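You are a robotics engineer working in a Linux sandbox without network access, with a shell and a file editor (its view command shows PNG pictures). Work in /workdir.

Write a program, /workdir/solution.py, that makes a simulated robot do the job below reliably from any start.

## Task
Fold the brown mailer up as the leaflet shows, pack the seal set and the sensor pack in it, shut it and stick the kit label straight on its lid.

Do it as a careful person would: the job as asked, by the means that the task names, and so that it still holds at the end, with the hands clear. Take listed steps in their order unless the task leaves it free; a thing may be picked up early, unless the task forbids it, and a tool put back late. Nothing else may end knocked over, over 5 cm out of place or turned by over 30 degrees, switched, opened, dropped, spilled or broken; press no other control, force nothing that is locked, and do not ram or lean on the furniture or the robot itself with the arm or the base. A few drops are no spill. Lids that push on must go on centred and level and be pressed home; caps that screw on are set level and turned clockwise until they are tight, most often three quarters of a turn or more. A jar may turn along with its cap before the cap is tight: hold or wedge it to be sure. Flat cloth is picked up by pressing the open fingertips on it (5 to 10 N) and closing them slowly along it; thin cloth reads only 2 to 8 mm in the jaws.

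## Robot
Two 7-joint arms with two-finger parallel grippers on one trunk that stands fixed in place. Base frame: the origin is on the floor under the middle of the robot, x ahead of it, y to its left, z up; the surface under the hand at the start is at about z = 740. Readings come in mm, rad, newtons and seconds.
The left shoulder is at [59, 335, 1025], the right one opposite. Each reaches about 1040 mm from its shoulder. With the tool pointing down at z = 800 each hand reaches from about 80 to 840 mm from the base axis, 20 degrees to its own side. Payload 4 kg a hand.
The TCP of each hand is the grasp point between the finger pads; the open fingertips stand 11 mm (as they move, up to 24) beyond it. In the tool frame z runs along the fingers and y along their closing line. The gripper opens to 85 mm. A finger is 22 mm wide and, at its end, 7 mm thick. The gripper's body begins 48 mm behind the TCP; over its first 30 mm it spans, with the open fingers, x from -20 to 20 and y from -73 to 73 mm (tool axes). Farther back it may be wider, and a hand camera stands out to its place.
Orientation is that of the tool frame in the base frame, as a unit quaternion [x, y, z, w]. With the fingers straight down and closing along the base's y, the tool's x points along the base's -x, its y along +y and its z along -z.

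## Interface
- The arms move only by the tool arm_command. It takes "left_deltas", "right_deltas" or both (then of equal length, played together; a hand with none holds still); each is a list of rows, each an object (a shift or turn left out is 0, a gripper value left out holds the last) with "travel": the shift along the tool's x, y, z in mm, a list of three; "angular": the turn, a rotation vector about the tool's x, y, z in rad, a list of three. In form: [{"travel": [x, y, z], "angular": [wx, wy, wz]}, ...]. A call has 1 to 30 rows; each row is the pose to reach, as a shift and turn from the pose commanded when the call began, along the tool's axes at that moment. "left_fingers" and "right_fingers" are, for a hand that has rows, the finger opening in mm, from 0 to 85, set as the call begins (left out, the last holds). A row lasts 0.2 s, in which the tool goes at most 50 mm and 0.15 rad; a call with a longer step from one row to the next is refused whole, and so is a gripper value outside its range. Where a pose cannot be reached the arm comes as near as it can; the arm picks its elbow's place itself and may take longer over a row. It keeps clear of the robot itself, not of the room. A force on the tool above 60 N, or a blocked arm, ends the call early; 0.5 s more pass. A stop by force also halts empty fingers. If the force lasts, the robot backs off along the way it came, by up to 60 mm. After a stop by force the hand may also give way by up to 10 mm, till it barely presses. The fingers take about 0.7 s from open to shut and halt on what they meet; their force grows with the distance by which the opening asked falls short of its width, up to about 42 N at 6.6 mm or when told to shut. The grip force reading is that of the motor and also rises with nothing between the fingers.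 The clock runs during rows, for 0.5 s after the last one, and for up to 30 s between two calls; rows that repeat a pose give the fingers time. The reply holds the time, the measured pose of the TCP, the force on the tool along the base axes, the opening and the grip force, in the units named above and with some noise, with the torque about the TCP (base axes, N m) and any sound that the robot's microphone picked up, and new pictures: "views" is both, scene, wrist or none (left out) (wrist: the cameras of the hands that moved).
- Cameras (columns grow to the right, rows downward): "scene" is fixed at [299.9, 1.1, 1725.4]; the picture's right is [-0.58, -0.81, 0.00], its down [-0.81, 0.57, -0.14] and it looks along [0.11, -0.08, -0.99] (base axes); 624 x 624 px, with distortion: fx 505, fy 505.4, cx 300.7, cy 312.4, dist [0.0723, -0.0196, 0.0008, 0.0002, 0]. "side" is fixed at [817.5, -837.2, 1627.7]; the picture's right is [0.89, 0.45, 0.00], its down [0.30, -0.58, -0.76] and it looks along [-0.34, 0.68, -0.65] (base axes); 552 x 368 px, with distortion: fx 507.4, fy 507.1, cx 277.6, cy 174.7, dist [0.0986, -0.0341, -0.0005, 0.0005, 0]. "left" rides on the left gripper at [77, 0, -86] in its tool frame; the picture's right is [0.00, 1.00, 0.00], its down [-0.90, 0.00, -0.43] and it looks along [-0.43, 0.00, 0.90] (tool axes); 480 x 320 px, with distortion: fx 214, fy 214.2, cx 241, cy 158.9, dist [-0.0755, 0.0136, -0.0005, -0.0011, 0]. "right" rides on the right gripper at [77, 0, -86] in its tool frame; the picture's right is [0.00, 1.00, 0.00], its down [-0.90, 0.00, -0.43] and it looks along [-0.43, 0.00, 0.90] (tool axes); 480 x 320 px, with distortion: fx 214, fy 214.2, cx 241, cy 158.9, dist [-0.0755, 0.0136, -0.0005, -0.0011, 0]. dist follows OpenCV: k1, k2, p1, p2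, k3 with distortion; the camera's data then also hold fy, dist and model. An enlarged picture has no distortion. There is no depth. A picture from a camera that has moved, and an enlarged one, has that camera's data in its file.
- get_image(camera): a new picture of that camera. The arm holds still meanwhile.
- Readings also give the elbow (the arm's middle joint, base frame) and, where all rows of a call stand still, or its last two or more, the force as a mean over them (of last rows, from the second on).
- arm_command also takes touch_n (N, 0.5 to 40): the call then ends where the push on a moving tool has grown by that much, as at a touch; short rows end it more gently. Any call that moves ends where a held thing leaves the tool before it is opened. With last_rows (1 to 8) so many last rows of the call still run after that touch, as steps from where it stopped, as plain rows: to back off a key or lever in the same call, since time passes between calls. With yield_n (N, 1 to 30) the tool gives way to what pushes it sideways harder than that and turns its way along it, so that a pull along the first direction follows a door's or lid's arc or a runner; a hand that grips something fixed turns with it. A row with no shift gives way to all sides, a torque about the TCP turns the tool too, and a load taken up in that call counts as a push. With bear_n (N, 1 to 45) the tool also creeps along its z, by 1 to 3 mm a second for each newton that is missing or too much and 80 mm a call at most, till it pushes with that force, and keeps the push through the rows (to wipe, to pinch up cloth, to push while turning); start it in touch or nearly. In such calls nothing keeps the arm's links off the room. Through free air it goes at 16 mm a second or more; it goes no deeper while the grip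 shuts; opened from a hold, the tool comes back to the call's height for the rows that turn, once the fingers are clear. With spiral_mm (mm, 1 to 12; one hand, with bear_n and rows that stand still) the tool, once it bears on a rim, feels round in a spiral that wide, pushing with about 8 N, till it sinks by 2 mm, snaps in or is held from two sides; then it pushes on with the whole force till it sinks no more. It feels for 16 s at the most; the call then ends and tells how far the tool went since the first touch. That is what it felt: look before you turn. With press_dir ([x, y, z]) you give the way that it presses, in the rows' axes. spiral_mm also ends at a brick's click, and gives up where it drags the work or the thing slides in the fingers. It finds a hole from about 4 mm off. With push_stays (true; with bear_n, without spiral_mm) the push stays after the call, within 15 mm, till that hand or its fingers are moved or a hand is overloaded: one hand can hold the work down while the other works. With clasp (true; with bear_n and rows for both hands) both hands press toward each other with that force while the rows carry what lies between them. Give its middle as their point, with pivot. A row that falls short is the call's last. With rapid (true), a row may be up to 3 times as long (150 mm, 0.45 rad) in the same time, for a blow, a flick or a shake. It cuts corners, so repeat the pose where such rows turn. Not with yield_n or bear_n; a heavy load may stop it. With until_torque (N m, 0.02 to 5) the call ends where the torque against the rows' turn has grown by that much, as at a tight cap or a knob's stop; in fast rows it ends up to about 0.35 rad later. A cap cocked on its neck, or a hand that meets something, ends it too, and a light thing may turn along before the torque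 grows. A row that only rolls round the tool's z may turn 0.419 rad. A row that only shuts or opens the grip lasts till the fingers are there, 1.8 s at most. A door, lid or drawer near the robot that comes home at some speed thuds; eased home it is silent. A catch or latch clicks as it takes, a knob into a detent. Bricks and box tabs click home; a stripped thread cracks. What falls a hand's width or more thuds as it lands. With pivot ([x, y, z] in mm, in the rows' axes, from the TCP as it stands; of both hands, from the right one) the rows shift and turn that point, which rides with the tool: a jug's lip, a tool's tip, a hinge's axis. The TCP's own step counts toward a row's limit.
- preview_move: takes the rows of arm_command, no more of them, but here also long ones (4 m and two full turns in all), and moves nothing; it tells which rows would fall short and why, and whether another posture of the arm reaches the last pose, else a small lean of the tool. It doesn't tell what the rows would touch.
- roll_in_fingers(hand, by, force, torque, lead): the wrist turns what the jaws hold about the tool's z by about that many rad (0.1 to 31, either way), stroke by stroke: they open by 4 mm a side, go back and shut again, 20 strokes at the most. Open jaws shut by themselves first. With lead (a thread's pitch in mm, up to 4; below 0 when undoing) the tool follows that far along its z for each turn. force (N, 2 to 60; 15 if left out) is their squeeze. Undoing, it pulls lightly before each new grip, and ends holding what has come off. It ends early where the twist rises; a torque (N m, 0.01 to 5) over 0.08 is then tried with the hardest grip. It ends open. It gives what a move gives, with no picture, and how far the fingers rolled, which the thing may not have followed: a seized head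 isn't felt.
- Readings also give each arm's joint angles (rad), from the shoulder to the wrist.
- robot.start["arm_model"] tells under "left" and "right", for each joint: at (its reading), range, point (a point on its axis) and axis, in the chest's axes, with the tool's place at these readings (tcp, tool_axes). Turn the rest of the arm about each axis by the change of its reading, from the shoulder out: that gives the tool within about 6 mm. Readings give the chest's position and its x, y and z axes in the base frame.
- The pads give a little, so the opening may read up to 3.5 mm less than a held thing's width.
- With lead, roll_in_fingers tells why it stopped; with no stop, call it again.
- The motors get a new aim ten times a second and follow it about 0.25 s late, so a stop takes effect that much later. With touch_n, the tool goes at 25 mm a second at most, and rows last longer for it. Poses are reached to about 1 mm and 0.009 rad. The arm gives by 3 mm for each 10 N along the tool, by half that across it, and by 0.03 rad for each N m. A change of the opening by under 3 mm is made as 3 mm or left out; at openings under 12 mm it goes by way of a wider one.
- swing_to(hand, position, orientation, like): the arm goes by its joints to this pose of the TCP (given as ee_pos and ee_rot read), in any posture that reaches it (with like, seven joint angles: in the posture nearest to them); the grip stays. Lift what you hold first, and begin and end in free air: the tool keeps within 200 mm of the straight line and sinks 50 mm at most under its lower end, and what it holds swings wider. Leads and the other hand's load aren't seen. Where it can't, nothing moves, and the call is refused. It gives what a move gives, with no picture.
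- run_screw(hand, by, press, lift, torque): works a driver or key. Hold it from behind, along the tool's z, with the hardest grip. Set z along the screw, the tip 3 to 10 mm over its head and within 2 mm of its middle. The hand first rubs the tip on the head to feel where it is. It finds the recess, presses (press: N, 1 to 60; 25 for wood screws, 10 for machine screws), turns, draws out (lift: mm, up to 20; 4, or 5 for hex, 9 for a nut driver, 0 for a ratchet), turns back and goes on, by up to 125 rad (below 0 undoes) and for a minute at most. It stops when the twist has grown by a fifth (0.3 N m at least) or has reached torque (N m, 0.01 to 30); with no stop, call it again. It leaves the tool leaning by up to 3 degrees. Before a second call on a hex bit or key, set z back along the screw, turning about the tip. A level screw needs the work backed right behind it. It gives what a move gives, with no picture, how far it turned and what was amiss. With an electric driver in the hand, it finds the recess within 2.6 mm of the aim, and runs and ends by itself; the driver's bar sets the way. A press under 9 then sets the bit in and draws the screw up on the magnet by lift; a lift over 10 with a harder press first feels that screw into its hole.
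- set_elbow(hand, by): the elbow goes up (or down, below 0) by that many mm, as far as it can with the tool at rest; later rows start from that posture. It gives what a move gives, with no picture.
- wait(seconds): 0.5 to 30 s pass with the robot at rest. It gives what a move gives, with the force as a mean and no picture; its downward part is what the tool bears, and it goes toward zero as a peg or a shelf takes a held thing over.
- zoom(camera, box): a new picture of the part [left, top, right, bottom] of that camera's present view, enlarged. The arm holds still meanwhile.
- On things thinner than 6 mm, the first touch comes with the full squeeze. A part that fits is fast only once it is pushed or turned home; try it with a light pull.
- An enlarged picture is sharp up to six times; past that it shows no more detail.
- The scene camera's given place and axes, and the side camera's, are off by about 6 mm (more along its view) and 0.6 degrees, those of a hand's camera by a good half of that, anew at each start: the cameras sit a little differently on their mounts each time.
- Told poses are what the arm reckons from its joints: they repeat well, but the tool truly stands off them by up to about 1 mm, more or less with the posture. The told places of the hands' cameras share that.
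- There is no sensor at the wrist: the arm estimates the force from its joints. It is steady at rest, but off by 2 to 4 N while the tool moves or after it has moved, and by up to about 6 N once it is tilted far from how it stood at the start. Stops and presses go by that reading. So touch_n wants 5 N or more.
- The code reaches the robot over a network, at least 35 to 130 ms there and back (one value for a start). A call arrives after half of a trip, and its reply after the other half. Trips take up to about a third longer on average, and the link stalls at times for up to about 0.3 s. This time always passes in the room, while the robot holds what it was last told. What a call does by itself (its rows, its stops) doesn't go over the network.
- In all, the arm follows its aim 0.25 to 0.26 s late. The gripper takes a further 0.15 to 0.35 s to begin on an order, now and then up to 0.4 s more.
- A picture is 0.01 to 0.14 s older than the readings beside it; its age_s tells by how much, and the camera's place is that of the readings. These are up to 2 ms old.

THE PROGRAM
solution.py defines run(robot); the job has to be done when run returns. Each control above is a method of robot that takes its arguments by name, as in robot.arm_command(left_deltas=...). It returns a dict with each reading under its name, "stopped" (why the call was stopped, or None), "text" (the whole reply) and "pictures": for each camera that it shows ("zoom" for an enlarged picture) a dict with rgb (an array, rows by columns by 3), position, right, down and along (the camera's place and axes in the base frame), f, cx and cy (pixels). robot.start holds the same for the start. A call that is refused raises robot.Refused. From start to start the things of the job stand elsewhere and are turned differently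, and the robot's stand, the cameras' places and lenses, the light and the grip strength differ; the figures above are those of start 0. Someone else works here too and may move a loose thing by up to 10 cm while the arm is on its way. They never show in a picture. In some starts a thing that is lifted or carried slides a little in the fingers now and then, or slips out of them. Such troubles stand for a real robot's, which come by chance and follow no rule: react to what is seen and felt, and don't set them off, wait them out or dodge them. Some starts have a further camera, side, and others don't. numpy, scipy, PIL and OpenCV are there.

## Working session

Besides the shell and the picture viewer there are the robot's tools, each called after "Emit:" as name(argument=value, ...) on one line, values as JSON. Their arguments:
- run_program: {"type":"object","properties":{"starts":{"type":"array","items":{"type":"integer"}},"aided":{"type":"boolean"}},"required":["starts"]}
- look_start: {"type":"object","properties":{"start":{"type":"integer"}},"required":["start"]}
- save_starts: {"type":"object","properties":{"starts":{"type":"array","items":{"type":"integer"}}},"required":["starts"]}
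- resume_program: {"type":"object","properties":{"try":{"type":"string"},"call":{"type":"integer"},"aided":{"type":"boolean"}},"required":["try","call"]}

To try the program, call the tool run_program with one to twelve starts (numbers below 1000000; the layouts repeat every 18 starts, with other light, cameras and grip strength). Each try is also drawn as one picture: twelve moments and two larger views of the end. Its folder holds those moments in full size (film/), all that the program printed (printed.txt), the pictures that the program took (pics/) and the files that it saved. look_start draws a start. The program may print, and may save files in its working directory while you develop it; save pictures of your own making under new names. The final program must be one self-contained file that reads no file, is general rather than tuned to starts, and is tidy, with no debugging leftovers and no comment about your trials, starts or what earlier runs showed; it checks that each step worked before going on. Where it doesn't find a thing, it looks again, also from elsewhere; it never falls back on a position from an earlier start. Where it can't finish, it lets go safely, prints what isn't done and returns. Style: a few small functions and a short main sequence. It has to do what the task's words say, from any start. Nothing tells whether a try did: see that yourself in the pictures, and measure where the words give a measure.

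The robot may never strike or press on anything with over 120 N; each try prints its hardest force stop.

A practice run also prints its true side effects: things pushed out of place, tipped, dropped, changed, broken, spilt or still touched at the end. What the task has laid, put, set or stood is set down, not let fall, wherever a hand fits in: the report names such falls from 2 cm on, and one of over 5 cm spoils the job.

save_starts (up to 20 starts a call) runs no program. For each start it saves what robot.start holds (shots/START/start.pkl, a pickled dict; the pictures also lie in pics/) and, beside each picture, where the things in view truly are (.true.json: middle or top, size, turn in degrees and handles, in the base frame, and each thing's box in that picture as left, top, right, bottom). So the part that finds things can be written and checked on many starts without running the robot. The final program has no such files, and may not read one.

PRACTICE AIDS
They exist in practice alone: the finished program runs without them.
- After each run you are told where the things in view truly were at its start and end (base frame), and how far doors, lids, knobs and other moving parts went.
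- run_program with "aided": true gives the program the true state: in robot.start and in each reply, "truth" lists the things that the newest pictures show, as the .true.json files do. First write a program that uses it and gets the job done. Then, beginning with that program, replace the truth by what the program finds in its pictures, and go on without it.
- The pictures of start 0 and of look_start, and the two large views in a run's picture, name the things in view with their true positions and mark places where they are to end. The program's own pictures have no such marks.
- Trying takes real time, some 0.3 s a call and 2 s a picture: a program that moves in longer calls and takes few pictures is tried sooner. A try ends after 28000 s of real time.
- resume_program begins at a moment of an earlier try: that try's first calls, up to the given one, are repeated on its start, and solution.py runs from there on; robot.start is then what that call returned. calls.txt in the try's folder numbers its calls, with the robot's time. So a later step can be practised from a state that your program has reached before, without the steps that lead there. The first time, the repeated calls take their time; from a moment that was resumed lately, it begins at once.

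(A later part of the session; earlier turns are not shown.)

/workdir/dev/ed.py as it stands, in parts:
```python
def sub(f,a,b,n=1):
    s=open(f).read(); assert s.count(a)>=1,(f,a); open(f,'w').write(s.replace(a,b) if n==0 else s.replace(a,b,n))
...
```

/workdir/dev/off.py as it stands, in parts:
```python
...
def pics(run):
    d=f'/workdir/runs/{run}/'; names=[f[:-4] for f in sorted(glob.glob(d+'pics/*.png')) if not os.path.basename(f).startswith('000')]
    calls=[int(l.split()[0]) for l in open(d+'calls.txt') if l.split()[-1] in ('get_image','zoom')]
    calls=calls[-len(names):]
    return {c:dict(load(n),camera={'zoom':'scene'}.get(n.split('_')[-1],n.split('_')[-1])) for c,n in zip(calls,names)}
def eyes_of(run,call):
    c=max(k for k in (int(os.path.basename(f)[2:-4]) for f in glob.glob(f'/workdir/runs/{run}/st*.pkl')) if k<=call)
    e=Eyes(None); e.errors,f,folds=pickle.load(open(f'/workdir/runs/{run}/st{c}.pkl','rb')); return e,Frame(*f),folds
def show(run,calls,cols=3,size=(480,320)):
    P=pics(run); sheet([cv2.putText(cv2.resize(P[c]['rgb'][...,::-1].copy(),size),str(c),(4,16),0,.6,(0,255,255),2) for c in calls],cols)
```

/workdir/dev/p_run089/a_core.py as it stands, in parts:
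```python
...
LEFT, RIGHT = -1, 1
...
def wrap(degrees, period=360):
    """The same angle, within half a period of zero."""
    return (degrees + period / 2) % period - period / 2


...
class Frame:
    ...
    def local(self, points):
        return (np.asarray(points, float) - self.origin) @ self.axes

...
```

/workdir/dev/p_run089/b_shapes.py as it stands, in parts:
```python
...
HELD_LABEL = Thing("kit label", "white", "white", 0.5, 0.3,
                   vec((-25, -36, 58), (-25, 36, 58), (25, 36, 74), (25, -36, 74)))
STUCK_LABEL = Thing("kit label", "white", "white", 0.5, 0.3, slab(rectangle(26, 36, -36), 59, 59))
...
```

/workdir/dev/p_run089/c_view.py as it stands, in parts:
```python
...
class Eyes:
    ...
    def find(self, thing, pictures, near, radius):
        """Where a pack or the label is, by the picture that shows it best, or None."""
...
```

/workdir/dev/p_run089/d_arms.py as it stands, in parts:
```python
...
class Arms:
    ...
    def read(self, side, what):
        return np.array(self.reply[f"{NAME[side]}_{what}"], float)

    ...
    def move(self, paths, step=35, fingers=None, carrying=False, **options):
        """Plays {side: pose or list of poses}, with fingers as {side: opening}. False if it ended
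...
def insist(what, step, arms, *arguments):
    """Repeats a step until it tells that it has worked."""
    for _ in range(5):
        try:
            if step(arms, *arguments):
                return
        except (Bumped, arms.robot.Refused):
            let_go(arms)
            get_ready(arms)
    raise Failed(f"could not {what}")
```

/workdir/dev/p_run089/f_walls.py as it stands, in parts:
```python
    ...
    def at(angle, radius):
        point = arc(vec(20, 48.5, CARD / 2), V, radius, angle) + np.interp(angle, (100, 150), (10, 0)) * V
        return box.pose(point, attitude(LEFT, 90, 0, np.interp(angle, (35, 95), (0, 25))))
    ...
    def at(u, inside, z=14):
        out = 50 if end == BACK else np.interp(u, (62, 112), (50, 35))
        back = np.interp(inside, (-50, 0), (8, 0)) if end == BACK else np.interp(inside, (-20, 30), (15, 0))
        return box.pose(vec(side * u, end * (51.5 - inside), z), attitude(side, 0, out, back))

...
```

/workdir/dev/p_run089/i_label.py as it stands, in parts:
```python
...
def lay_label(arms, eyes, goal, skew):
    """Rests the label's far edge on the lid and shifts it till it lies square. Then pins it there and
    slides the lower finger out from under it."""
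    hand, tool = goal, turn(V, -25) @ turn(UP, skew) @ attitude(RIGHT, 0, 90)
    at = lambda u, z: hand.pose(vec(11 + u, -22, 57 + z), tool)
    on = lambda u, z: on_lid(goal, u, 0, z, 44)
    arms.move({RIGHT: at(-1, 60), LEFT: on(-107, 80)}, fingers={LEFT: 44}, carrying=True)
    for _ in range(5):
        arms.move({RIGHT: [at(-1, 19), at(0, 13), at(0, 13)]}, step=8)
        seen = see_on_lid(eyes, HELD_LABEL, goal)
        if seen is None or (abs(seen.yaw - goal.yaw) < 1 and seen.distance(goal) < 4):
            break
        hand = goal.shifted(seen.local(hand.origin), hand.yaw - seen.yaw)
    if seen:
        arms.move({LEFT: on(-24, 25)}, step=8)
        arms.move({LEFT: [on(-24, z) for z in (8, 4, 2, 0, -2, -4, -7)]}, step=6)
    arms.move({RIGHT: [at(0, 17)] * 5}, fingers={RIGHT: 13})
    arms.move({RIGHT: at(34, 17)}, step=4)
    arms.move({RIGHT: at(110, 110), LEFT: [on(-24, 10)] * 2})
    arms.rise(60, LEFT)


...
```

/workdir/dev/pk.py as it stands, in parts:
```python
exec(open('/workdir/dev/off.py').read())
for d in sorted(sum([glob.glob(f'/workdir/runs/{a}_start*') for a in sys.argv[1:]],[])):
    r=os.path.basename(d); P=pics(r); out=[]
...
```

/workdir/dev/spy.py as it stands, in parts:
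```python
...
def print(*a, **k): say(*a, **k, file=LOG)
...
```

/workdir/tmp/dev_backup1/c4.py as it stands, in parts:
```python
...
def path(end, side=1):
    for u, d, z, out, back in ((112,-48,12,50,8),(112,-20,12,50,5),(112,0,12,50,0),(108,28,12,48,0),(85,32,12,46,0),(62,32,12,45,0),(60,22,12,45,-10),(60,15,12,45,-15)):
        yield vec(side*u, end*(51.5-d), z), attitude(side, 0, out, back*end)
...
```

View /workdir/tmp/a.png

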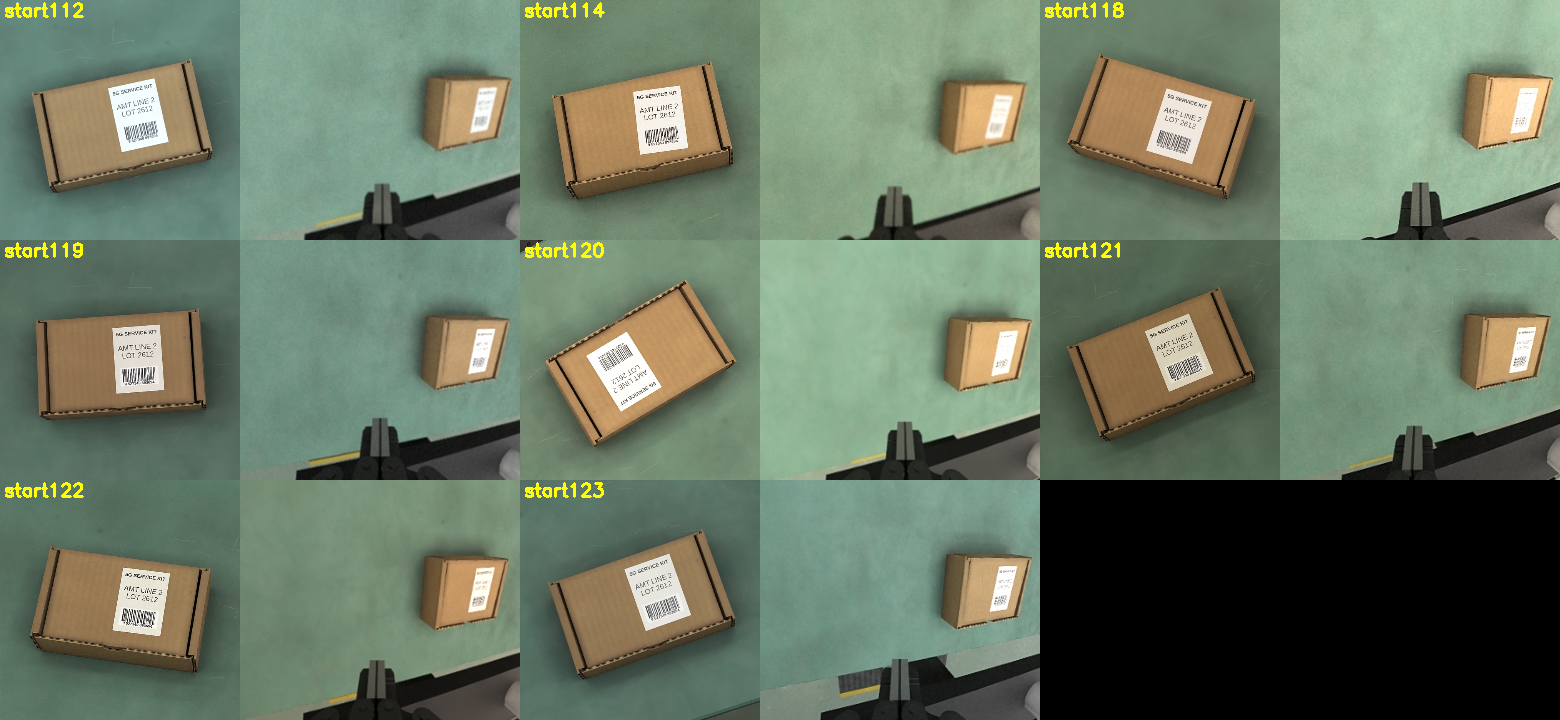

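```bash
cd /workdir/dev; sed -n '/#36[0-9] /,$p' ../runs/089_start114/log.txt | cut -c1-160; awk '$1>=366 && $1<=455' ../runs/089_start114/joints.txt | sed -E 's/(-?[0-9]\.[0-9]{2} ){7}//g; s/\| r.*//' ; python3 -c "
exec(open('off.py').read())
P=pics('089_start114'); print([(c,P[c]['camera'][0]) for c in P if c>360])"
```

```text
 #361 see_inside:1020 seal (460,-27,-90) err
 #366 t666 bring:907 (458,1,-90) err | 
 #369 look_around:593 sens (520,399,-91) err
 #371 close_in:677 sens (519,400,-90) err
 #379 t680 see_inside:1018 (458,1,-90) err | 
 #381 see_inside:1020 sens None err
   RETRY #383 pack the sensor pack
 #386 t691 bring:907 (458,1,-90) err | 
 #389 look_around:593 sens (565,333,-89) err
 #391 close_in:677 sens (565,334,-88) err
 #402 t711 see_inside:1018 (458,1,-90) err | 
 #404 see_inside:1020 sens None err
   RETRY #406 pack the sensor pack
 #409 t721 bring:907 (458,1,-90) err | 
 #412 look_around:593 sens (552,312,-90) err
 #414 close_in:677 sens (552,312,-88) err
 #425 t741 see_inside:1018 (458,1,-90) err | 
 #427 see_inside:1020 sens None err
   RETRY #429 pack the sensor pack
 #432 t750 bring:907 (458,1,-90) err | 
 #435 look_around:593 sens (532,280,-89) err
 #437 close_in:677 sens (532,278,-89) err
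 #443 t762 lay_in:1063 (458,1,-90) err | 
 #452 t779 see_inside:1018 (458,1,-90) err | 
 #454 see_inside:1020 sens (463,37,-90) err
 #459 t792 grip_lid:1147 (458,1,-90) err lid~-2 | 
 #483 t845 fold_lid:1176 (423,91,-88) err tuck~57 | 
 #486 t845 bring:907 (423,91,-89) err | 
 #505 t881 shut_lid:1207 (418,92,-88) err lid~90 | 
 #511 t884 label_on_lid:1276 (418,92,-88) err | 
 #513 see_on_lid:1245 kit  None err
 #515 see_label:1217 kit  (507,-368,-59) err
 #522 t901 bring_label:1283 (416,91,-88) err | 
 #525 t905 bring_label:1285 (418,91,-88) err | 
 #529 see_on_lid:1245 kit  (421,73,-88) err
 #532 see_on_lid:1245 kit  (418,73,-89) err
 #545 t944 label_on_lid:1276 (418,90,-87) err | 
 #547 see_on_lid:1245 kit  (418,69,-91) err
 #561 t990 label_on_lid:1276 (418,90,-87) err | 
 #563 see_on_lid:1245 kit  (418,69,-91) err
367 look_around:592 l [ 491.  330. 1043.] F[-1.  3. -1.] w58 g0 
370 close_in:676 l [509. 399. 840.] F[-0.  3. -2.] w66 g0 
372 pick:693 l [508. 399. 792.] F[-0.  2. -1.] w66 g0 
373 pick:694 l [508. 400. 769.] F[-2.  2. -0.] w66 g0 
374 pick:695 l [508. 400. 769.] F[-2.  2. -0.] w36 g0 
375 pick:697 l [508. 400. 769.] F[-1.  2. -0.] w66 g0 
376 pick:698 l [508. 400. 910.] F[-2.  3. -0.] w66 g0 
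380 see_inside:1019 l [411.   1. 911.] F[-1.  3. -1.] w66 g0 
382 relax:511 l [457. 270. 963.] F[-1.  2. -1.] w66 g0 
383 relax:514 l [458. 270. 963.] F[-1.  2.  0.] w66 g0 
387 look_around:592 l [ 492.  330. 1043.] F[-1.  3. -1.] w66 g0 
390 close_in:676 l [554. 333. 840.] F[-1.  4. -2.] w66 g0 
392 pick:693 l [554. 334. 791.] F[-1.  3. -2.] w65 g0 
393 pick:694 l [554. 334. 769.] F[-0.  4. -1.] w65 g0 
394 pick:695 l [554. 334. 769.] F[-0.  4. -1.] w40 g13 
395 lay_in:1062 l [517. 275. 805.] F[-0.  2. -1.] w35 g0 
396 lay_in:1067 l [517. 275. 805.] F[-0.  2. -1.] w47 g0 
397 lay_in:1069 l [491. 250. 892.] F[-1.  3. -2.] w47 g0 
398 relax:511 l [459. 270. 963.] F[-1.  3. -2.] w47 g0 
399 relax:514 l [459. 270. 963.] F[-1.  2.  0.] w47 g0 
403 see_inside:1019 l [412.   1. 911.] F[-1.  3. -1.] w47 g0 
405 relax:511 l [459. 270. 963.] F[ 1.  4. -1.] w47 g0 
406 relax:514 l [459. 270. 963.] F[-1.  2.  2.] w47 g0 
410 look_around:592 l [ 492.  330. 1043.] F[-2.  4. -2.] w47 g0 
413 close_in:676 l [541. 312. 840.] F[-1.  3. -1.] w65 g0 
415 pick:693 l [541. 312. 791.] F[-0.  2. -1.] w65 g0 
416 pick:694 l [541. 312. 769.] F[-1.  3. -2.] w65 g0 
417 pick:695 l [541. 312. 769.] F[-1.  3. -2.] w40 g13 
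418 lay_in:1062 l [496. 241. 805.] F[-0.  3. -2.] w35 g0 
419 lay_in:1067 l [495. 241. 805.] F[-1.  3. -2.] w47 g0 
420 lay_in:1069 l [470. 216. 892.] F[-1.  4. -1.] w47 g0 
421 relax:511 l [458. 270. 963.] F[-1.  3. -1.] w47 g0 
422 relax:514 l [459. 269. 963.] F[-2.  2.  1.] w47 g0 
426 see_inside:1019 l [412.   1. 911.] F[-0.  3. -1.] w47 g0 
428 relax:511 l [459. 270. 963.] F[-0.  3. -2.] w47 g0 
429 relax:514 l [459. 270. 963.] F[-1.  2.  0.] w47 g0 
433 look_around:592 l [ 492.  329. 1043.] F[-1.  3. -1.] w47 g0 
436 close_in:676 l [522. 280. 840.] F[-1.  3. -0.] w65 g0 
438 pick:693 l [521. 278. 792.] F[-1.  3. -2.] w65 g0 
439 pick:694 l [522. 278. 769.] F[-0.  4. -1.] w65 g0 
440 pick:695 l [522. 278. 769.] F[-0.  4. -1.] w39 g14 
441 lay_in:1062 l [473. 206. 805.] F[-1.  3. -2.] w39 g14 
444 lay_in:1065 l [445.  16. 829.] F[-2.  4. -2.] w39 g14 
445 lay_in:1066 l [450.  32. 778.] F[-2.  5.  5.] w39 g14 
446 lay_in:1067 l [450.  32. 778.] F[-1.  4.  0.] w48 g0 
447 lay_in:1069 l [425.   8. 863.] F[-1.  3. -2.] w48 g0 
448 relax:511 l [457. 270. 962.] F[-1.  3. -1.] w48 g0 
449 relax:514 l [458. 270. 962.] F[-2.  2.  2.] w48 g0 
453 see_inside:1019 l [412.   1. 912.] F[-0.  2. -1.] w48 g0 
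455 relax:511 l [459. 270. 964.] F[-1.  3. -0.] w48 g0 
[(361, 'l'), (364, 's'), (365, 'l'), (366, 'r'), (368, 's'), (369, 'l'), (371, 'l'), (377, 's'), (378, 'l'), (379, 'r'), (381, 'l'), (384, 's'), (385, 'l'), (386, 'r'), (388, 's'), (389, 'l'), (391, 'l'), (400, 's'), (401, 'l'), (402, 'r'), (404, 'l'), (407, 's'), (408, 'l'), (409, 'r'), (411, 's'), (412, 'l'), (414, 'l'), (423, 's'), (424, 'l'), (425, 'r'), (427, 'l'), (430, 's'), (431, 'l'), (432, 'r'), (434, 's'), (435, 'l'), (437, 'l'), (442, 's'), (443, 'r'), (450, 's'), (451, 'l'), (452, 'r'), (454, 'l'), (458, 's'), (459, 'r'), (481, 's'), (482, 'l'), (483, 'r'), (484, 's'), (485, 'l'), (486, 'r'), (503, 's'), (504, 'l'), (505, 'r'), (509, 's'), (510, 'l'), (511, 'r'), (512, 's'), (513, 'l'), (515, 'r'), (522, 's'), (524, 's'), (525, 'l'), (528, 's'), (529, 'l'), (531, 's'), (532, 'l'), (543, 's'), (544, 'l'), (545, 'r'), (546, 's'), (547, 'l'), (559, 's'), (560, 'l'), (561, 'r'), (562, 's'), (563, 'l')]
```

```bash
cd /workdir/dev; cat > lab.py <<'E'
exec(open('/workdir/dev/off.py').read())
for d in sorted(sum([glob.glob(f'/workdir/runs/{a}_start*') for a in sys.argv[1:]],[])):
    r=os.path.basename(d); L=open(d+'/log.txt').read()
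    cs=[int(c) for c in re.findall(r'#(\d+) see_on_lid:\d+ kit  \(',L)]
    if not cs: continue
    P=pics(r); out=[]
    for k,c in enumerate(cs):
        e,box,folds=eyes_of(r,c); thing=HELD_LABEL if k<len(cs)-2 else STUCK_LABEL
        p=e.find(thing,[P[c-1],P[c]],box,110); q=box.local(p.origin)
        out.append(f'({q[0]:.1f},{q[1]:.1f},{wrap(p.yaw-box.yaw,180):+.1f}) box{box.yaw:.1f}')
    print(r[4:],re.findall(r'see_label:\d+ kit  \(.*,(.*)\)',L)[-1],' | '.join(out[:-1]))
E
python3 lab.py 083 089; python3 -c "
exec(open('off.py').read())
show('089_start114',[528,529,531,532,546,547],3,(500,400))"; awk '$1>=520 && $1<=545' ../runs/089_start114/joints.txt | sed -E 's/(-?[0-9]\.[0-9]{2} ){7}//g'
```

```text
start113 -72 (18.7,4.5,-0.7) box-85.8 | (19.3,1.0,-1.9) box-85.8 | (22.7,0.6,+0.3) box-85.2
start115 -69 (17.1,1.9,+0.0) box-86.5 | (19.1,-0.1,-1.1) box-86.5 | (22.6,-0.9,-0.3) box-86.4
start116 -95 (15.5,0.9,-0.5) box-86.7 | (18.6,0.6,+1.8) box-86.6
start117 -115 (18.2,0.3,-1.2) box-86.3 | (21.7,0.3,+0.8) box-86.1
start112 -120 (16.9,2.5,-1.3) box-88.2 | (19.8,3.2,+0.4) box-88.1
start114 -59 (18.3,3.1,+0.2) box-88.0 | (18.6,-0.2,-1.3) box-88.0 | (21.4,-1.7,-4.5) box-86.9
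start118 -112 (17.8,1.3,-1.2) box-88.6 | (21.4,0.4,+0.3) box-88.1
start119 -104 (16.8,1.3,-1.4) box-86.0 | (19.7,0.7,+0.6) box-86.0
start120 -120 (17.7,3.8,-0.6) box-88.7 | (18.9,-0.2,-1.1) box-88.7 | (22.4,-0.1,+1.2) box-88.6
start121 -77 (15.8,3.4,-0.5) box-89.4 | (19.0,-0.1,-1.2) box-89.4 | (21.3,1.1,+0.5) box-89.1
start122 -73 (18.4,3.1,-0.9) box-88.3 | (22.0,2.8,+1.0) box-88.4
start123 -102 (17.5,3.0,-1.7) box-88.2 | (20.5,2.9,+0.1) box-88.1
520 take_label:1233 l [407. 359. 962.] F[-1.  3.  2.] w60 g0 | r [ 458. -441.  858.] F[-0. -1. -0.] w0 g22 |
521 take_label:1234 l [407. 359. 962.] F[-1.  3.  2.] w60 g0 | r [ 458. -441.  904.] F[ 0. -1. -1.] w0 g21 |
523 bring_label:1284 l [407. 359. 962.] F[-1.  2.  1.] w60 g0 | r [361. -81. 914.] F[ 0. -1. -1.] w0 g21 |
526 lay_label:1257 l [416. 179. 900.] F[-1.  4. -1.] w44 g0 | r [390.  41. 867.] F[ 1. -1. -1.] w0 g22 |
527 lay_label:1259 l [416. 179. 899.] F[-1.  4. -0.] w44 g0 | r [390.  40. 822.] F[1. 1. 4.] w0 g21 |
530 lay_label:1259 l [416. 179. 899.] F[-1.  3. -0.] w44 g0 | r [387.  40. 821.] F[ 1. -1.  2.] w0 g22 |
533 lay_label:1265 l [417.  96. 844.] F[-1.  3.  0.] w44 g0 | r [387.  40. 821.] F[ 0. -0.  2.] w0 g22 |
534 lay_label:1266 l [420.  95. 820.] F[-2.  3. 13.] w46 g3 | r [387.  40. 821.] F[1. 0. 2.] w0 g21 |
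535 lay_label:1267 l [419.  94. 821.] F[-2.  3.  2.] w42 g0 | r [386.  40. 826.] F[ 1.  1. -1.] w13 g0 |
536 lay_label:1267 l [419.  94. 820.] F[-3.  2.  0.] w44 g0 | r [386.  40. 826.] F[-0. -0.  4.] w12 g0 |
537 lay_label:1268 l [420.  94. 820.] F[-2.  2.  0.] w44 g0 | r [387.   6. 824.] F[ 1. -1. -2.] w13 g0 |
538 lay_label:1269 l [418.  96. 829.] F[-1.  3. -0.] w44 g0 | r [386. -71. 917.] F[ 1.  0. -0.] w13 g0 |
539 lay_label:1270 l [418.  97. 889.] F[-1.  3. -1.] w44 g0 | r [386. -71. 916.] F[ 1.  0. -1.] w13 g0 |
540 relax:511 l [409. 360. 963.] F[-1.  4.  0.] w44 g0 | r [ 427. -177.  962.] F[ 1.  0. -1.] w13 g0 |
541 relax:514 l [408. 359. 963.] F[-1.  1.  0.] w44 g0 | r [ 427. -177.  962.] F[ 1. -0. -1.] w13 g0 |
542 relax:514 l [408. 359. 963.] F[-2.  1.  0.] w44 g0 | r [ 427. -177.  963.] F[ 1. -2. -1.] w13 g0 |
```

View /workdir/tmp/a.png

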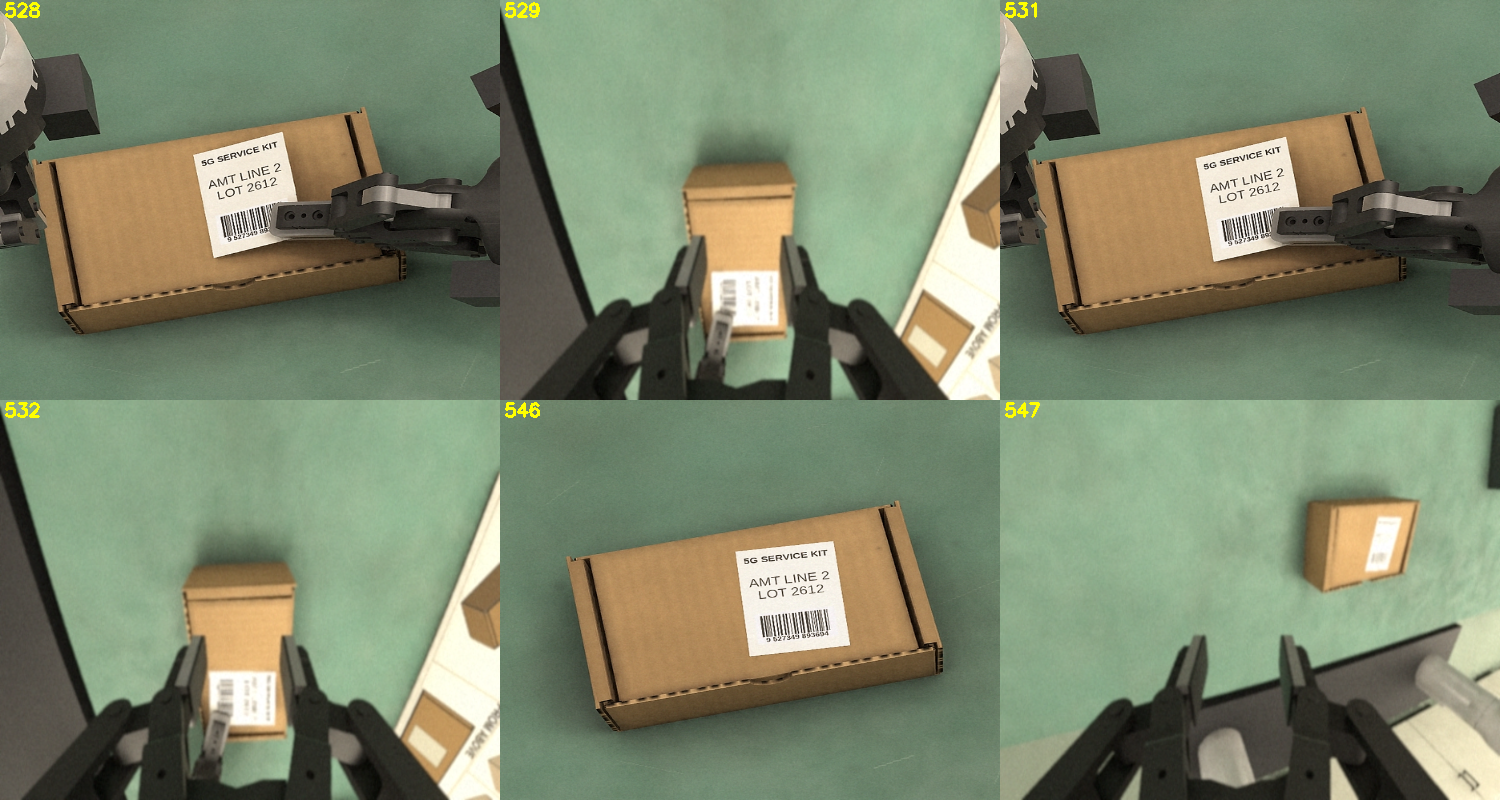

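```bash
cd /workdir/runs; for s in 089_start112 089_start114 089_start118 089_start119 089_start120 089_start121 083_start113 083_start116; do echo == $s; grep -E 'lay_label' $s/joints.txt | tail -7 | head -5 | sed -E 's/(-?[0-9]\.[0-9]{2} ){7}//g'; done; grep -n "^53[4-7] " 089_start114/calls.txt
```

```text
== 089_start112
435 lay_label:1265 l [418.  97. 844.] F[ 1. -1. -0.] w44 g0 | r [397.  40. 820.] F[ 1.  1. -2.] w0 g22 |
436 lay_label:1266 l [420.  97. 819.] F[ 1.  2. 16.] w50 g7 | r [397.  40. 820.] F[ 1.  2. -2.] w0 g22 |
437 lay_label:1267 l [421.  96. 820.] F[ 2.  0. 16.] w41 g3 | r [397.  40. 825.] F[ 1.  1. -0.] w13 g0 |
438 lay_label:1268 l [421.  96. 820.] F[ 2.  0. 16.] w41 g2 | r [398.   6. 825.] F[ 2.  1. -0.] w13 g0 |
439 lay_label:1269 l [417.  98. 829.] F[1. 0. 2.] w45 g0 | r [398. -33. 872.] F[ 2.  1. -2.] w13 g0 |
== 089_start114
533 lay_label:1265 l [417.  96. 844.] F[-1.  3.  0.] w44 g0 | r [387.  40. 821.] F[ 0. -0.  2.] w0 g22 |
534 lay_label:1266 l [420.  95. 820.] F[-2.  3. 13.] w46 g3 | r [387.  40. 821.] F[1. 0. 2.] w0 g21 |
535 lay_label:1267 l [419.  94. 821.] F[-2.  3.  2.] w42 g0 | r [386.  40. 826.] F[ 1.  1. -1.] w13 g0 |
536 lay_label:1267 l [419.  94. 820.] F[-3.  2.  0.] w44 g0 | r [386.  40. 826.] F[-0. -0.  4.] w12 g0 |
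537 lay_label:1268 l [420.  94. 820.] F[-2.  2.  0.] w44 g0 | r [387.   6. 824.] F[ 1. -1. -2.] w13 g0 |
== 089_start118
435 lay_label:1265 l [414.  94. 844.] F[1. 2. 0.] w44 g0 | r [393.  37. 820.] F[ 0.  1. -3.] w0 g18 |
436 lay_label:1266 l [417.  93. 821.] F[-0.  2. 17.] w40 g3 | r [394.  37. 820.] F[-0.  2. -3.] w0 g18 |
437 lay_label:1267 l [417.  93. 820.] F[ 1.  4. 15.] w42 g4 | r [393.  37. 824.] F[ 1.  2. -2.] w13 g0 |
438 lay_label:1268 l [417.  93. 820.] F[ 2.  4. 15.] w42 g4 | r [394.   3. 824.] F[ 0.  2. -2.] w13 g0 |
439 lay_label:1269 l [415.  94. 829.] F[ 2.  1. -2.] w44 g0 | r [394. -31. 865.] F[-1.  0. -2.] w13 g0 |
== 089_start119
420 lay_label:1259 l [419. 178. 900.] F[-0.  2. -1.] w44 g0 | r [404.  38. 820.] F[-0. -2.  2.] w0 g34 |
423 lay_label:1265 l [423.  96. 845.] F[-0.  2. -0.] w44 g0 | r [404.  38. 820.] F[ 0. -2.  1.] w0 g34 |
424 lay_label:1266 l [424.  96. 820.] F[-1.  4. 15.] w45 g3 | r [404.  38. 820.] F[ 0. -1.  1.] w0 g34 |
425 lay_label:1267 l [425.  94. 819.] F[ 2.  2. 16.] w47 g6 | r [404.  38. 824.] F[ 0. -2.  1.] w13 g0 |
426 lay_label:1268 l [425.  94. 820.] F[ 1. -1. 12.] w43 g2 | r [407.   3. 824.] F[-0.  0.  1.] w13 g0 |
== 089_start120
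424 lay_label:1259 l [417. 178. 900.] F[ 0. -0.  0.] w44 g0 | r [392.  36. 821.] F[-3.  2. -1.] w0 g37 |
427 lay_label:1265 l [417.  95. 844.] F[ 1.  0. -1.] w44 g0 | r [392.  36. 821.] F[-3.  2. -1.] w0 g37 |
428 lay_label:1266 l [418.  94. 820.] F[-2.  2. 14.] w45 g4 | r [392.  37. 820.] F[-2.  3. -3.] w0 g37 |
429 lay_label:1267 l [419.  94. 820.] F[ 0.  1. 13.] w45 g3 | r [392.  36. 825.] F[-1.  2. -2.] w13 g0 |
430 lay_label:1268 l [419.  93. 820.] F[ 0.  1. 13.] w45 g3 | r [392.   2. 825.] F[-1.  2. -1.] w13 g0 |
== 089_start121
419 lay_label:1265 l [412.  96. 844.] F[ 1. -0. -0.] w44 g0 | r [383.  37. 820.] F[ 1. -0.  4.] w0 g29 |
420 lay_label:1266 l [413.  96. 820.] F[ 0.  2. 16.] w45 g4 | r [383.  37. 820.] F[1. 1. 3.] w0 g29 |
421 lay_label:1267 l [415.  96. 821.] F[ 3.  2. 15.] w41 g4 | r [384.  37. 825.] F[ 1. -1.  6.] w12 g0 |
422 lay_label:1268 l [415.  96. 821.] F[ 3.  1. 14.] w41 g3 | r [383.   4. 825.] F[-0.  1.  4.] w13 g0 |
423 lay_label:1269 l [412.  97. 829.] F[ 1.  2. -2.] w45 g0 | r [382. -36. 871.] F[ 1. -0.  2.] w13 g0 |
== 083_start113
463 lay_label:1220 l [419.  95. 844.] F[ 1.  2. -1.] w44 g0 | r [391.  37. 821.] F[ 3. -2.  4.] w0 g16 |
464 lay_label:1221 l [422.  95. 821.] F[-1.  3. 16.] w39 g4 | r [391.  37. 820.] F[ 3. -1.  3.] w0 g16 |
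465 lay_label:1222 l [421.  94. 819.] F[ 1.  3. 12.] w48 g2 | r [390.  38. 826.] F[ 0. -1.  2.] w12 g0 |
466 lay_label:1223 l [421.  94. 821.] F[-2.  2.  2.] w40 g0 | r [392.   9. 824.] F[ 0. -1. -1.] w13 g0 |
467 lay_label:1223 l [421.  94. 820.] F[-1.  1.  1.] w44 g0 | r [392.   4. 824.] F[1. 0. 2.] w12 g0 |
== 083_start116
466 lay_label:1220 l [416.  94. 845.] F[-0. -2. -2.] w44 g0 | r [397.  36. 821.] F[-1.  1. -2.] w0 g14 |
467 lay_label:1221 l [418.  94. 820.] F[-1.  0. 12.] w46 g3 | r [397.  37. 821.] F[-1.  3. -4.] w0 g13 |
468 lay_label:1222 l [418.  94. 820.] F[-1. -1. 11.] w46 g3 | r [398.  37. 825.] F[-3.  3. -5.] w13 g0 |
469 lay_label:1223 l [418.  94. 820.] F[-1. -1. 11.] w46 g3 | r [398.   3. 825.] F[-2.  2. -2.] w13 g0 |
470 lay_label:1224 l [416.  95. 829.] F[ 0. -1. -3.] w44 g0 | r [400. -41. 878.] F[-1.  2. -6.] w13 g0 |
534:534 923.2 s arm_command
535:535 925.3 s arm_command
536:536 926.7 s arm_command
537:537 929.1 s arm_command
```

```bash
cd /workdir/dev; python3 - <<'E'
exec(open('ed.py').read())
sub('p/i_label.py','''    if seen:
        arms.move({LEFT: on(-24, 25)}, step=8)
        arms.move({LEFT: [on(-24, z) for z in (8, 4, 2, 0, -2, -4, -7)]}, step=6)
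    arms.move({RIGHT: [at(0, 17)] * 5}, fingers={RIGHT: 13})
    arms.move({RIGHT: at(34, 17)}, step=4)
''','''    arms.move({LEFT: on(-24, 25)}, step=8)
    arms.move({LEFT: [on(-24, z) for z in (8, 4, 2, 0, -2, -4, -7)]}, step=6)
    arms.move({RIGHT: [at(0, 17)] * 5, LEFT: on(-24, -7)}, fingers={RIGHT: 13})
    arms.move({RIGHT: at(34, 17), LEFT: on(-24, -7)}, step=4)
''')
sub('p/d_arms.py','''    for _ in range(5):
        try:''','''    for _ in range(8):
        try:''')
E
./mk.sh p/*.py spy.py t1.py
```

```text
(no output)
```

Emit:
run_program(starts=[124,125,126,127,128,129,130,131,132,133])

```text
start 124: the program ran to its end; ended at 811 s after 452 calls; force stops 0; side effects: none; picture: runs/090_start124/film.png
truly, at the start (base frame, mm): brown mailer middle [490.0, 165.0, 741.0], turned -102.0 degrees; seal set middle [579.0, 488.0, 748.0], turned -169.0 degrees; brown mailer inside top [494.0, 164.0, 743.0], turned -102.0 degrees; sensor pack middle [739.0, 391.0, 748.0], turned -7.0 degrees; kit label middle [566.0, -307.0, 815.0], turned -87.0 degrees; brown mailer left inner wall middle [527.0, 341.0, 741.0], turned to -0.0 degrees (shut 90.0, open 0.0); brown mailer left wall top middle [521.0, 311.0, 741.0], turned to -0.0 degrees (shut 90.0, open 0.0); brown mailer left outer wall middle [514.0, 279.0, 741.0], turned to -0.0 degrees (shut 90.0, open 0.0); brown mailer left front ear middle [435.0, 286.0, 741.0], turned to -0.0 degrees (shut 90.0, open 0.0); brown mailer left back ear middle [589.0, 254.0, 741.0], turned to 0.0 degrees (shut 90.0, open 0.0); brown mailer right inner wall middle [453.0, -11.0, 741.0], turned to -0.0 degrees (shut 90.0, open 0.0); brown mailer right wall top middle [459.0, 19.0, 741.0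], turned to -0.0 degrees (shut 90.0, open 0.0); brown mailer right front ear middle [391.0, 76.0, 741.0], turned to -0.0 degrees (shut 90.0, open 0.0); brown mailer right outer wall middle [466.0, 51.0, 741.0], turned to -0.0 degrees (shut 90.0, open 0.0); brown mailer left lid wing middle [665.0, 228.0, 741.0], turned to 0.0 degrees (shut 90.0, open 0.0); brown mailer front wall middle [412.0, 181.0, 741.0], turned to 0.0 degrees (shut 90.0, open 0.0)
truly, at the end (base frame, mm): brown mailer middle [421.0, 91.0, 741.0], turned -86.0 degrees; seal set middle [425.0, 63.0, 751.0], turned -176.0 degrees; brown mailer inside top [425.0, 92.0, 743.0], turned -86.0 degrees; sensor pack middle [424.0, 133.0, 751.0], turned 2.0 degrees; kit label middle [566.0, -307.0, 815.0], turned -87.0 degrees; brown mailer left wall top middle [416.0, 176.0, 799.0], turned to 80.4 degrees (shut 90.0, open 0.0); brown mailer left outer wall middle [416.0, 180.0, 770.0], turned to 89.6 degrees (shut 90.0, open 0.0); brown mailer left inner wall middle [416.0, 173.0, 772.0], turned to 98.8 degrees (shut 90.0, open 0.0); brown mailer left lid wing middle [417.0, 164.0, 777.0], turned to 103.1 degrees (shut 90.0, open 0.0); brown mailer left front ear middle [386.0, 174.0, 769.0], turned to 89.4 degrees (shut 90.0, open 0.0); brown mailer left back ear middle [444.0, 178.0, 768.0], turned to 89.5 degrees (shut 90.0, open 0.0); brown mailer lid middle [422.0, 91.0, 797.0], turned to 90.5 degrees (shut 90.0, open 0.0); brown mailer tuck flap middle [373.0, 88.0, 770.0], turned to 89.1 degrees (shut 90.0, open 0.0); brown mailer back wall middle [472.0, 95.0, 770.0], turned to 91.3 degrees (shut 90.0, open 0.0); brown mailer front wall middle [370.0, 88.0, 770.0], turned to 89.1 degrees (shut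 90.0, open 0.0); label dispenser middle [650.0, -303.0, 797.0], turned -87.0 degrees
truly, parts that move: brown mailer left inner wall turns from 90 (shut) to 0 (open) degrees: -0 at the start, -0 to 100.4 on the way, 98.8 at the end; brown mailer left wall top turns from 90 (shut) to 0 (open) degrees: -0 at the start, -0.4 to 98.3 on the way, 80.4 at the end; brown mailer left outer wall turns from 90 (shut) to 0 (open) degrees: -0 at the start, -3.6 to 90.4 on the way, 89.6 at the end; brown mailer left front ear turns from 90 (shut) to 0 (open) degrees: -0 at the start, -56.7 to 168.3 on the way, 89.4 at the end; brown mailer left back ear turns from 90 (shut) to 0 (open) degrees: 0 at the start, -42.5 to 170.3 on the way, 89.5 at the end; brown mailer right inner wall turns from 90 (shut) to 0 (open) degrees: -0 at the start, -0 to 130.8 on the way, 100.8 at the end; brown mailer right wall top turns from 90 (shut) to 0 (open) degrees: -0 at the start, -2.4 to 81.2 on the way, 78.3 at the end; brown mailer right front ear turns from 90 (shut) to 0 (open) degrees: -0 at the start, -56.7 to 167.9 on the way, 89.5 at the end
Stopped: could not find the kit label. Not done: stick the label on.

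start 125: the program ran to its end; ended at 916 s after 492 calls; force stops 0; side effects: none; picture: runs/090_start125/film.png
truly, at the start (base frame, mm): brown mailer middle [333.0, 135.0, 741.0], turned -114.0 degrees; seal set middle [328.0, 446.0, 748.0], turned 61.0 degrees; brown mailer inside top [337.0, 134.0, 743.0], turned -114.0 degrees; sensor pack middle [561.0, 332.0, 748.0], turned -119.0 degrees; kit label middle [390.0, -220.0, 815.0], turned -72.0 degrees; brown mailer right back ear middle [362.0, 6.0, 741.0], turned to 0.0 degrees (shut 90.0, open 0.0); brown mailer back wall middle [407.0, 103.0, 741.0], turned to -0.0 degrees (shut 90.0, open 0.0); brown mailer right lid wing middle [440.0, -18.0, 741.0], turned to 0.0 degrees (shut 90.0, open 0.0); brown mailer right outer wall middle [286.0, 28.0, 741.0], turned to -0.0 degrees (shut 90.0, open 0.0); brown mailer right wall top middle [274.0, -1.0, 741.0], turned to -0.0 degrees (shut 90.0, open 0.0); brown mailer lid middle [478.0, 72.0, 741.0], turned to -0.0 degrees (shut 90.0, open 0.0); brown mailer right inner wall middle [261.0, -29.0, 741.0], turned to -0.0 degrees (shut 90.0, open 0.0); brown mailer left inner wall middle [405.0, 300.0, 741.0], turned to -0.0 degrees (shut 90.0, open 0.0); brown mailer right front ear middle [218.0, 68.0, 741.0], turned to -0.0 degrees (shut 90.0, open 0.0); brown mailer tuck flap middle [547.0, 42.0, 741.0], turned to -0.0 degrees (shut 90.0, open 0.0); brown mailer front wall middle [260.0, 167.0, 741.0], turned to 0.0 degrees (shut 90.0, open 0.0)
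truly, at the end (base frame, mm): brown mailer middle [411.0, 149.0, 741.0], turned -88.0 degrees; seal set middle [413.0, 121.0, 751.0], turned 3.0 degrees; brown mailer inside top [415.0, 149.0, 743.0], turned -88.0 degrees; sensor pack middle [411.0, 190.0, 751.0], turned 180.0 degrees; kit label middle [411.0, 128.0, 798.0], turned -88.0 degrees; label dispenser middle [471.0, -194.0, 797.0], turned -72.0 degrees; brown mailer right wall top middle [414.0, 64.0, 798.0], turned to 91.2 degrees (shut 90.0, open 0.0); brown mailer left wall top middle [408.0, 234.0, 799.0], turned to 80.1 degrees (shut 90.0, open 0.0); brown mailer right outer wall middle [414.0, 61.0, 770.0], turned to 89.5 degrees (shut 90.0, open 0.0); brown mailer left outer wall middle [408.0, 238.0, 770.0], turned to 89.6 degrees (shut 90.0, open 0.0); brown mailer right inner wall middle [414.0, 68.0, 771.0], turned to 88.1 degrees (shut 90.0, open 0.0); brown mailer right front ear middle [385.0, 63.0, 769.0], turned to 89.4 degrees (shut 90.0, open 0.0); brown mailer left inner wall middle [408.0, 231.0, 772.0], turned to 99.1 degrees (shut 90.0, open 0.0); brown mailer right back ear middle [443.0, 65.0, 768.0], turned to 89.5 degrees (shut 90.0, open 0.0); brown mailer left back ear middle [437.0, 235.0, 768.0], turned to 89.5 degrees (shut 90.0, open 0.0); brown mailer left front ear middle [379.0, 233.0, 769.0], turned to 89.4 degrees (shut 90.0, open 0.0)
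truly, parts that move: brown mailer right back ear turns from 90 (shut) to 0 (open) degrees: 0 at the start, -55.4 to 172 on the way, 89.5 at the end; brown mailer back wall turns from 90 (shut) to 0 (open) degrees: -0 at the start, -1.3 to 158.8 on the way, 91.2 at the end; brown mailer right lid wing turns from 90 (shut) to 0 (open) degrees: 0 at the start, 0 to 172 on the way, 102.9 at the end; brown mailer right outer wall turns from 90 (shut) to 0 (open) degrees: -0 at the start, -1.3 to 90.5 on the way, 89.5 at the end; brown mailer right wall top turns from 90 (shut) to 0 (open) degrees: -0 at the start, -1.7 to 94.1 on the way, 91.2 at the end; brown mailer lid turns from 90 (shut) to 0 (open) degrees: -0 at the start, -11.1 to 91.5 on the way, 91.5 at the end; brown mailer right inner wall turns from 90 (shut) to 0 (open) degrees: -0 at the start, -0 to 135.4 on the way, 88.1 at the end; brown mailer left inner wall turns from 90 (shut) to 0 (open) degrees: -0 at the start, -0 to 105.1 on the way, 99.1 at the end
 #492 see_on_lid:1245 kit  (413,130,-88) err

start 126: the program ran to its end; ended at 861 s after 474 calls; force stops 0; side effects: none; picture: runs/090_start126/film.png
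truly, at the start (base frame, mm): brown mailer middle [368.0, -28.0, 741.0], turned -108.0 degrees; seal set middle [571.0, 192.0, 748.0], turned -169.0 degrees; brown mailer inside top [371.0, -29.0, 743.0], turned -108.0 degrees; sensor pack middle [469.0, 273.0, 748.0], turned 141.0 degrees; kit label middle [508.0, -305.0, 815.0], turned -79.0 degrees; brown mailer right lid wing middle [488.0, -171.0, 741.0], turned to 0.0 degrees (shut 90.0, open 0.0); brown mailer left inner wall middle [424.0, 142.0, 741.0], turned to -0.0 degrees (shut 90.0, open 0.0); label dispenser middle [592.0, -289.0, 797.0], turned -79.0 degrees; brown mailer lid middle [518.0, -78.0, 741.0], turned to -0.0 degrees (shut 90.0, open 0.0); brown mailer tuck flap middle [589.0, -102.0, 741.0], turned to -0.0 degrees (shut 90.0, open 0.0); brown mailer left wall top middle [415.0, 113.0, 741.0], turned to -0.0 degrees (shut 90.0, open 0.0); brown mailer left back ear middle [476.0, 49.0, 741.0], turned to 0.0 degrees (shut 90.0, open 0.0); brown mailer right back ear middle [408.0, -155.0, 741.0], turned to 0.0 degrees (shut 90.0, open 0.0); brown mailer left outer wall middle [405.0, 83.0, 741.0], turned to -0.0 degrees (shut 90.0, open 0.0); brown mailer back wall middle [444.0, -53.0, 741.0], turned to -0.0 degrees (shut 90.0, open 0.0); brown mailer left lid wing middle [549.0, 14.0, 741.0], turned to 0.0 degrees (shut 90.0, open 0.0)
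truly, at the end (base frame, mm): brown mailer middle [420.0, 92.0, 741.0], turned -87.0 degrees; seal set middle [426.0, 63.0, 751.0], turned -176.0 degrees; brown mailer inside top [424.0, 93.0, 743.0], turned -87.0 degrees; sensor pack middle [421.0, 132.0, 751.0], turned -177.0 degrees; kit label middle [424.0, 73.0, 798.0], turned -86.0 degrees; brown mailer left wall top middle [416.0, 178.0, 799.0], turned to 80.7 degrees (shut 90.0, open 0.0); brown mailer right wall top middle [425.0, 7.0, 799.0], turned to 90.3 degrees (shut 90.0, open 0.0); brown mailer right outer wall middle [425.0, 4.0, 770.0], turned to 89.5 degrees (shut 90.0, open 0.0); brown mailer left outer wall middle [416.0, 181.0, 770.0], turned to 89.6 degrees (shut 90.0, open 0.0); brown mailer left inner wall middle [416.0, 174.0, 772.0], turned to 98.5 degrees (shut 90.0, open 0.0); label dispenser middle [592.0, -289.0, 797.0], turned -79.0 degrees; brown mailer right inner wall middle [425.0, 11.0, 771.0], turned to 89.0 degrees (shut 90.0, open 0.0); brown mailer right front ear middle [396.0, 6.0, 769.0], turned to 89.4 degrees (shut 90.0, open 0.0); brown mailer left front ear middle [387.0, 176.0, 769.0], turned to 89.4 degrees (shut 90.0, open 0.0); brown mailer right back ear middle [453.0, 9.0, 768.0], turned to 89.4 degrees (shut 90.0, open 0.0); brown mailer left back ear middle [444.0, 179.0, 768.0], turned to 89.5 degrees (shut 90.0, open 0.0)
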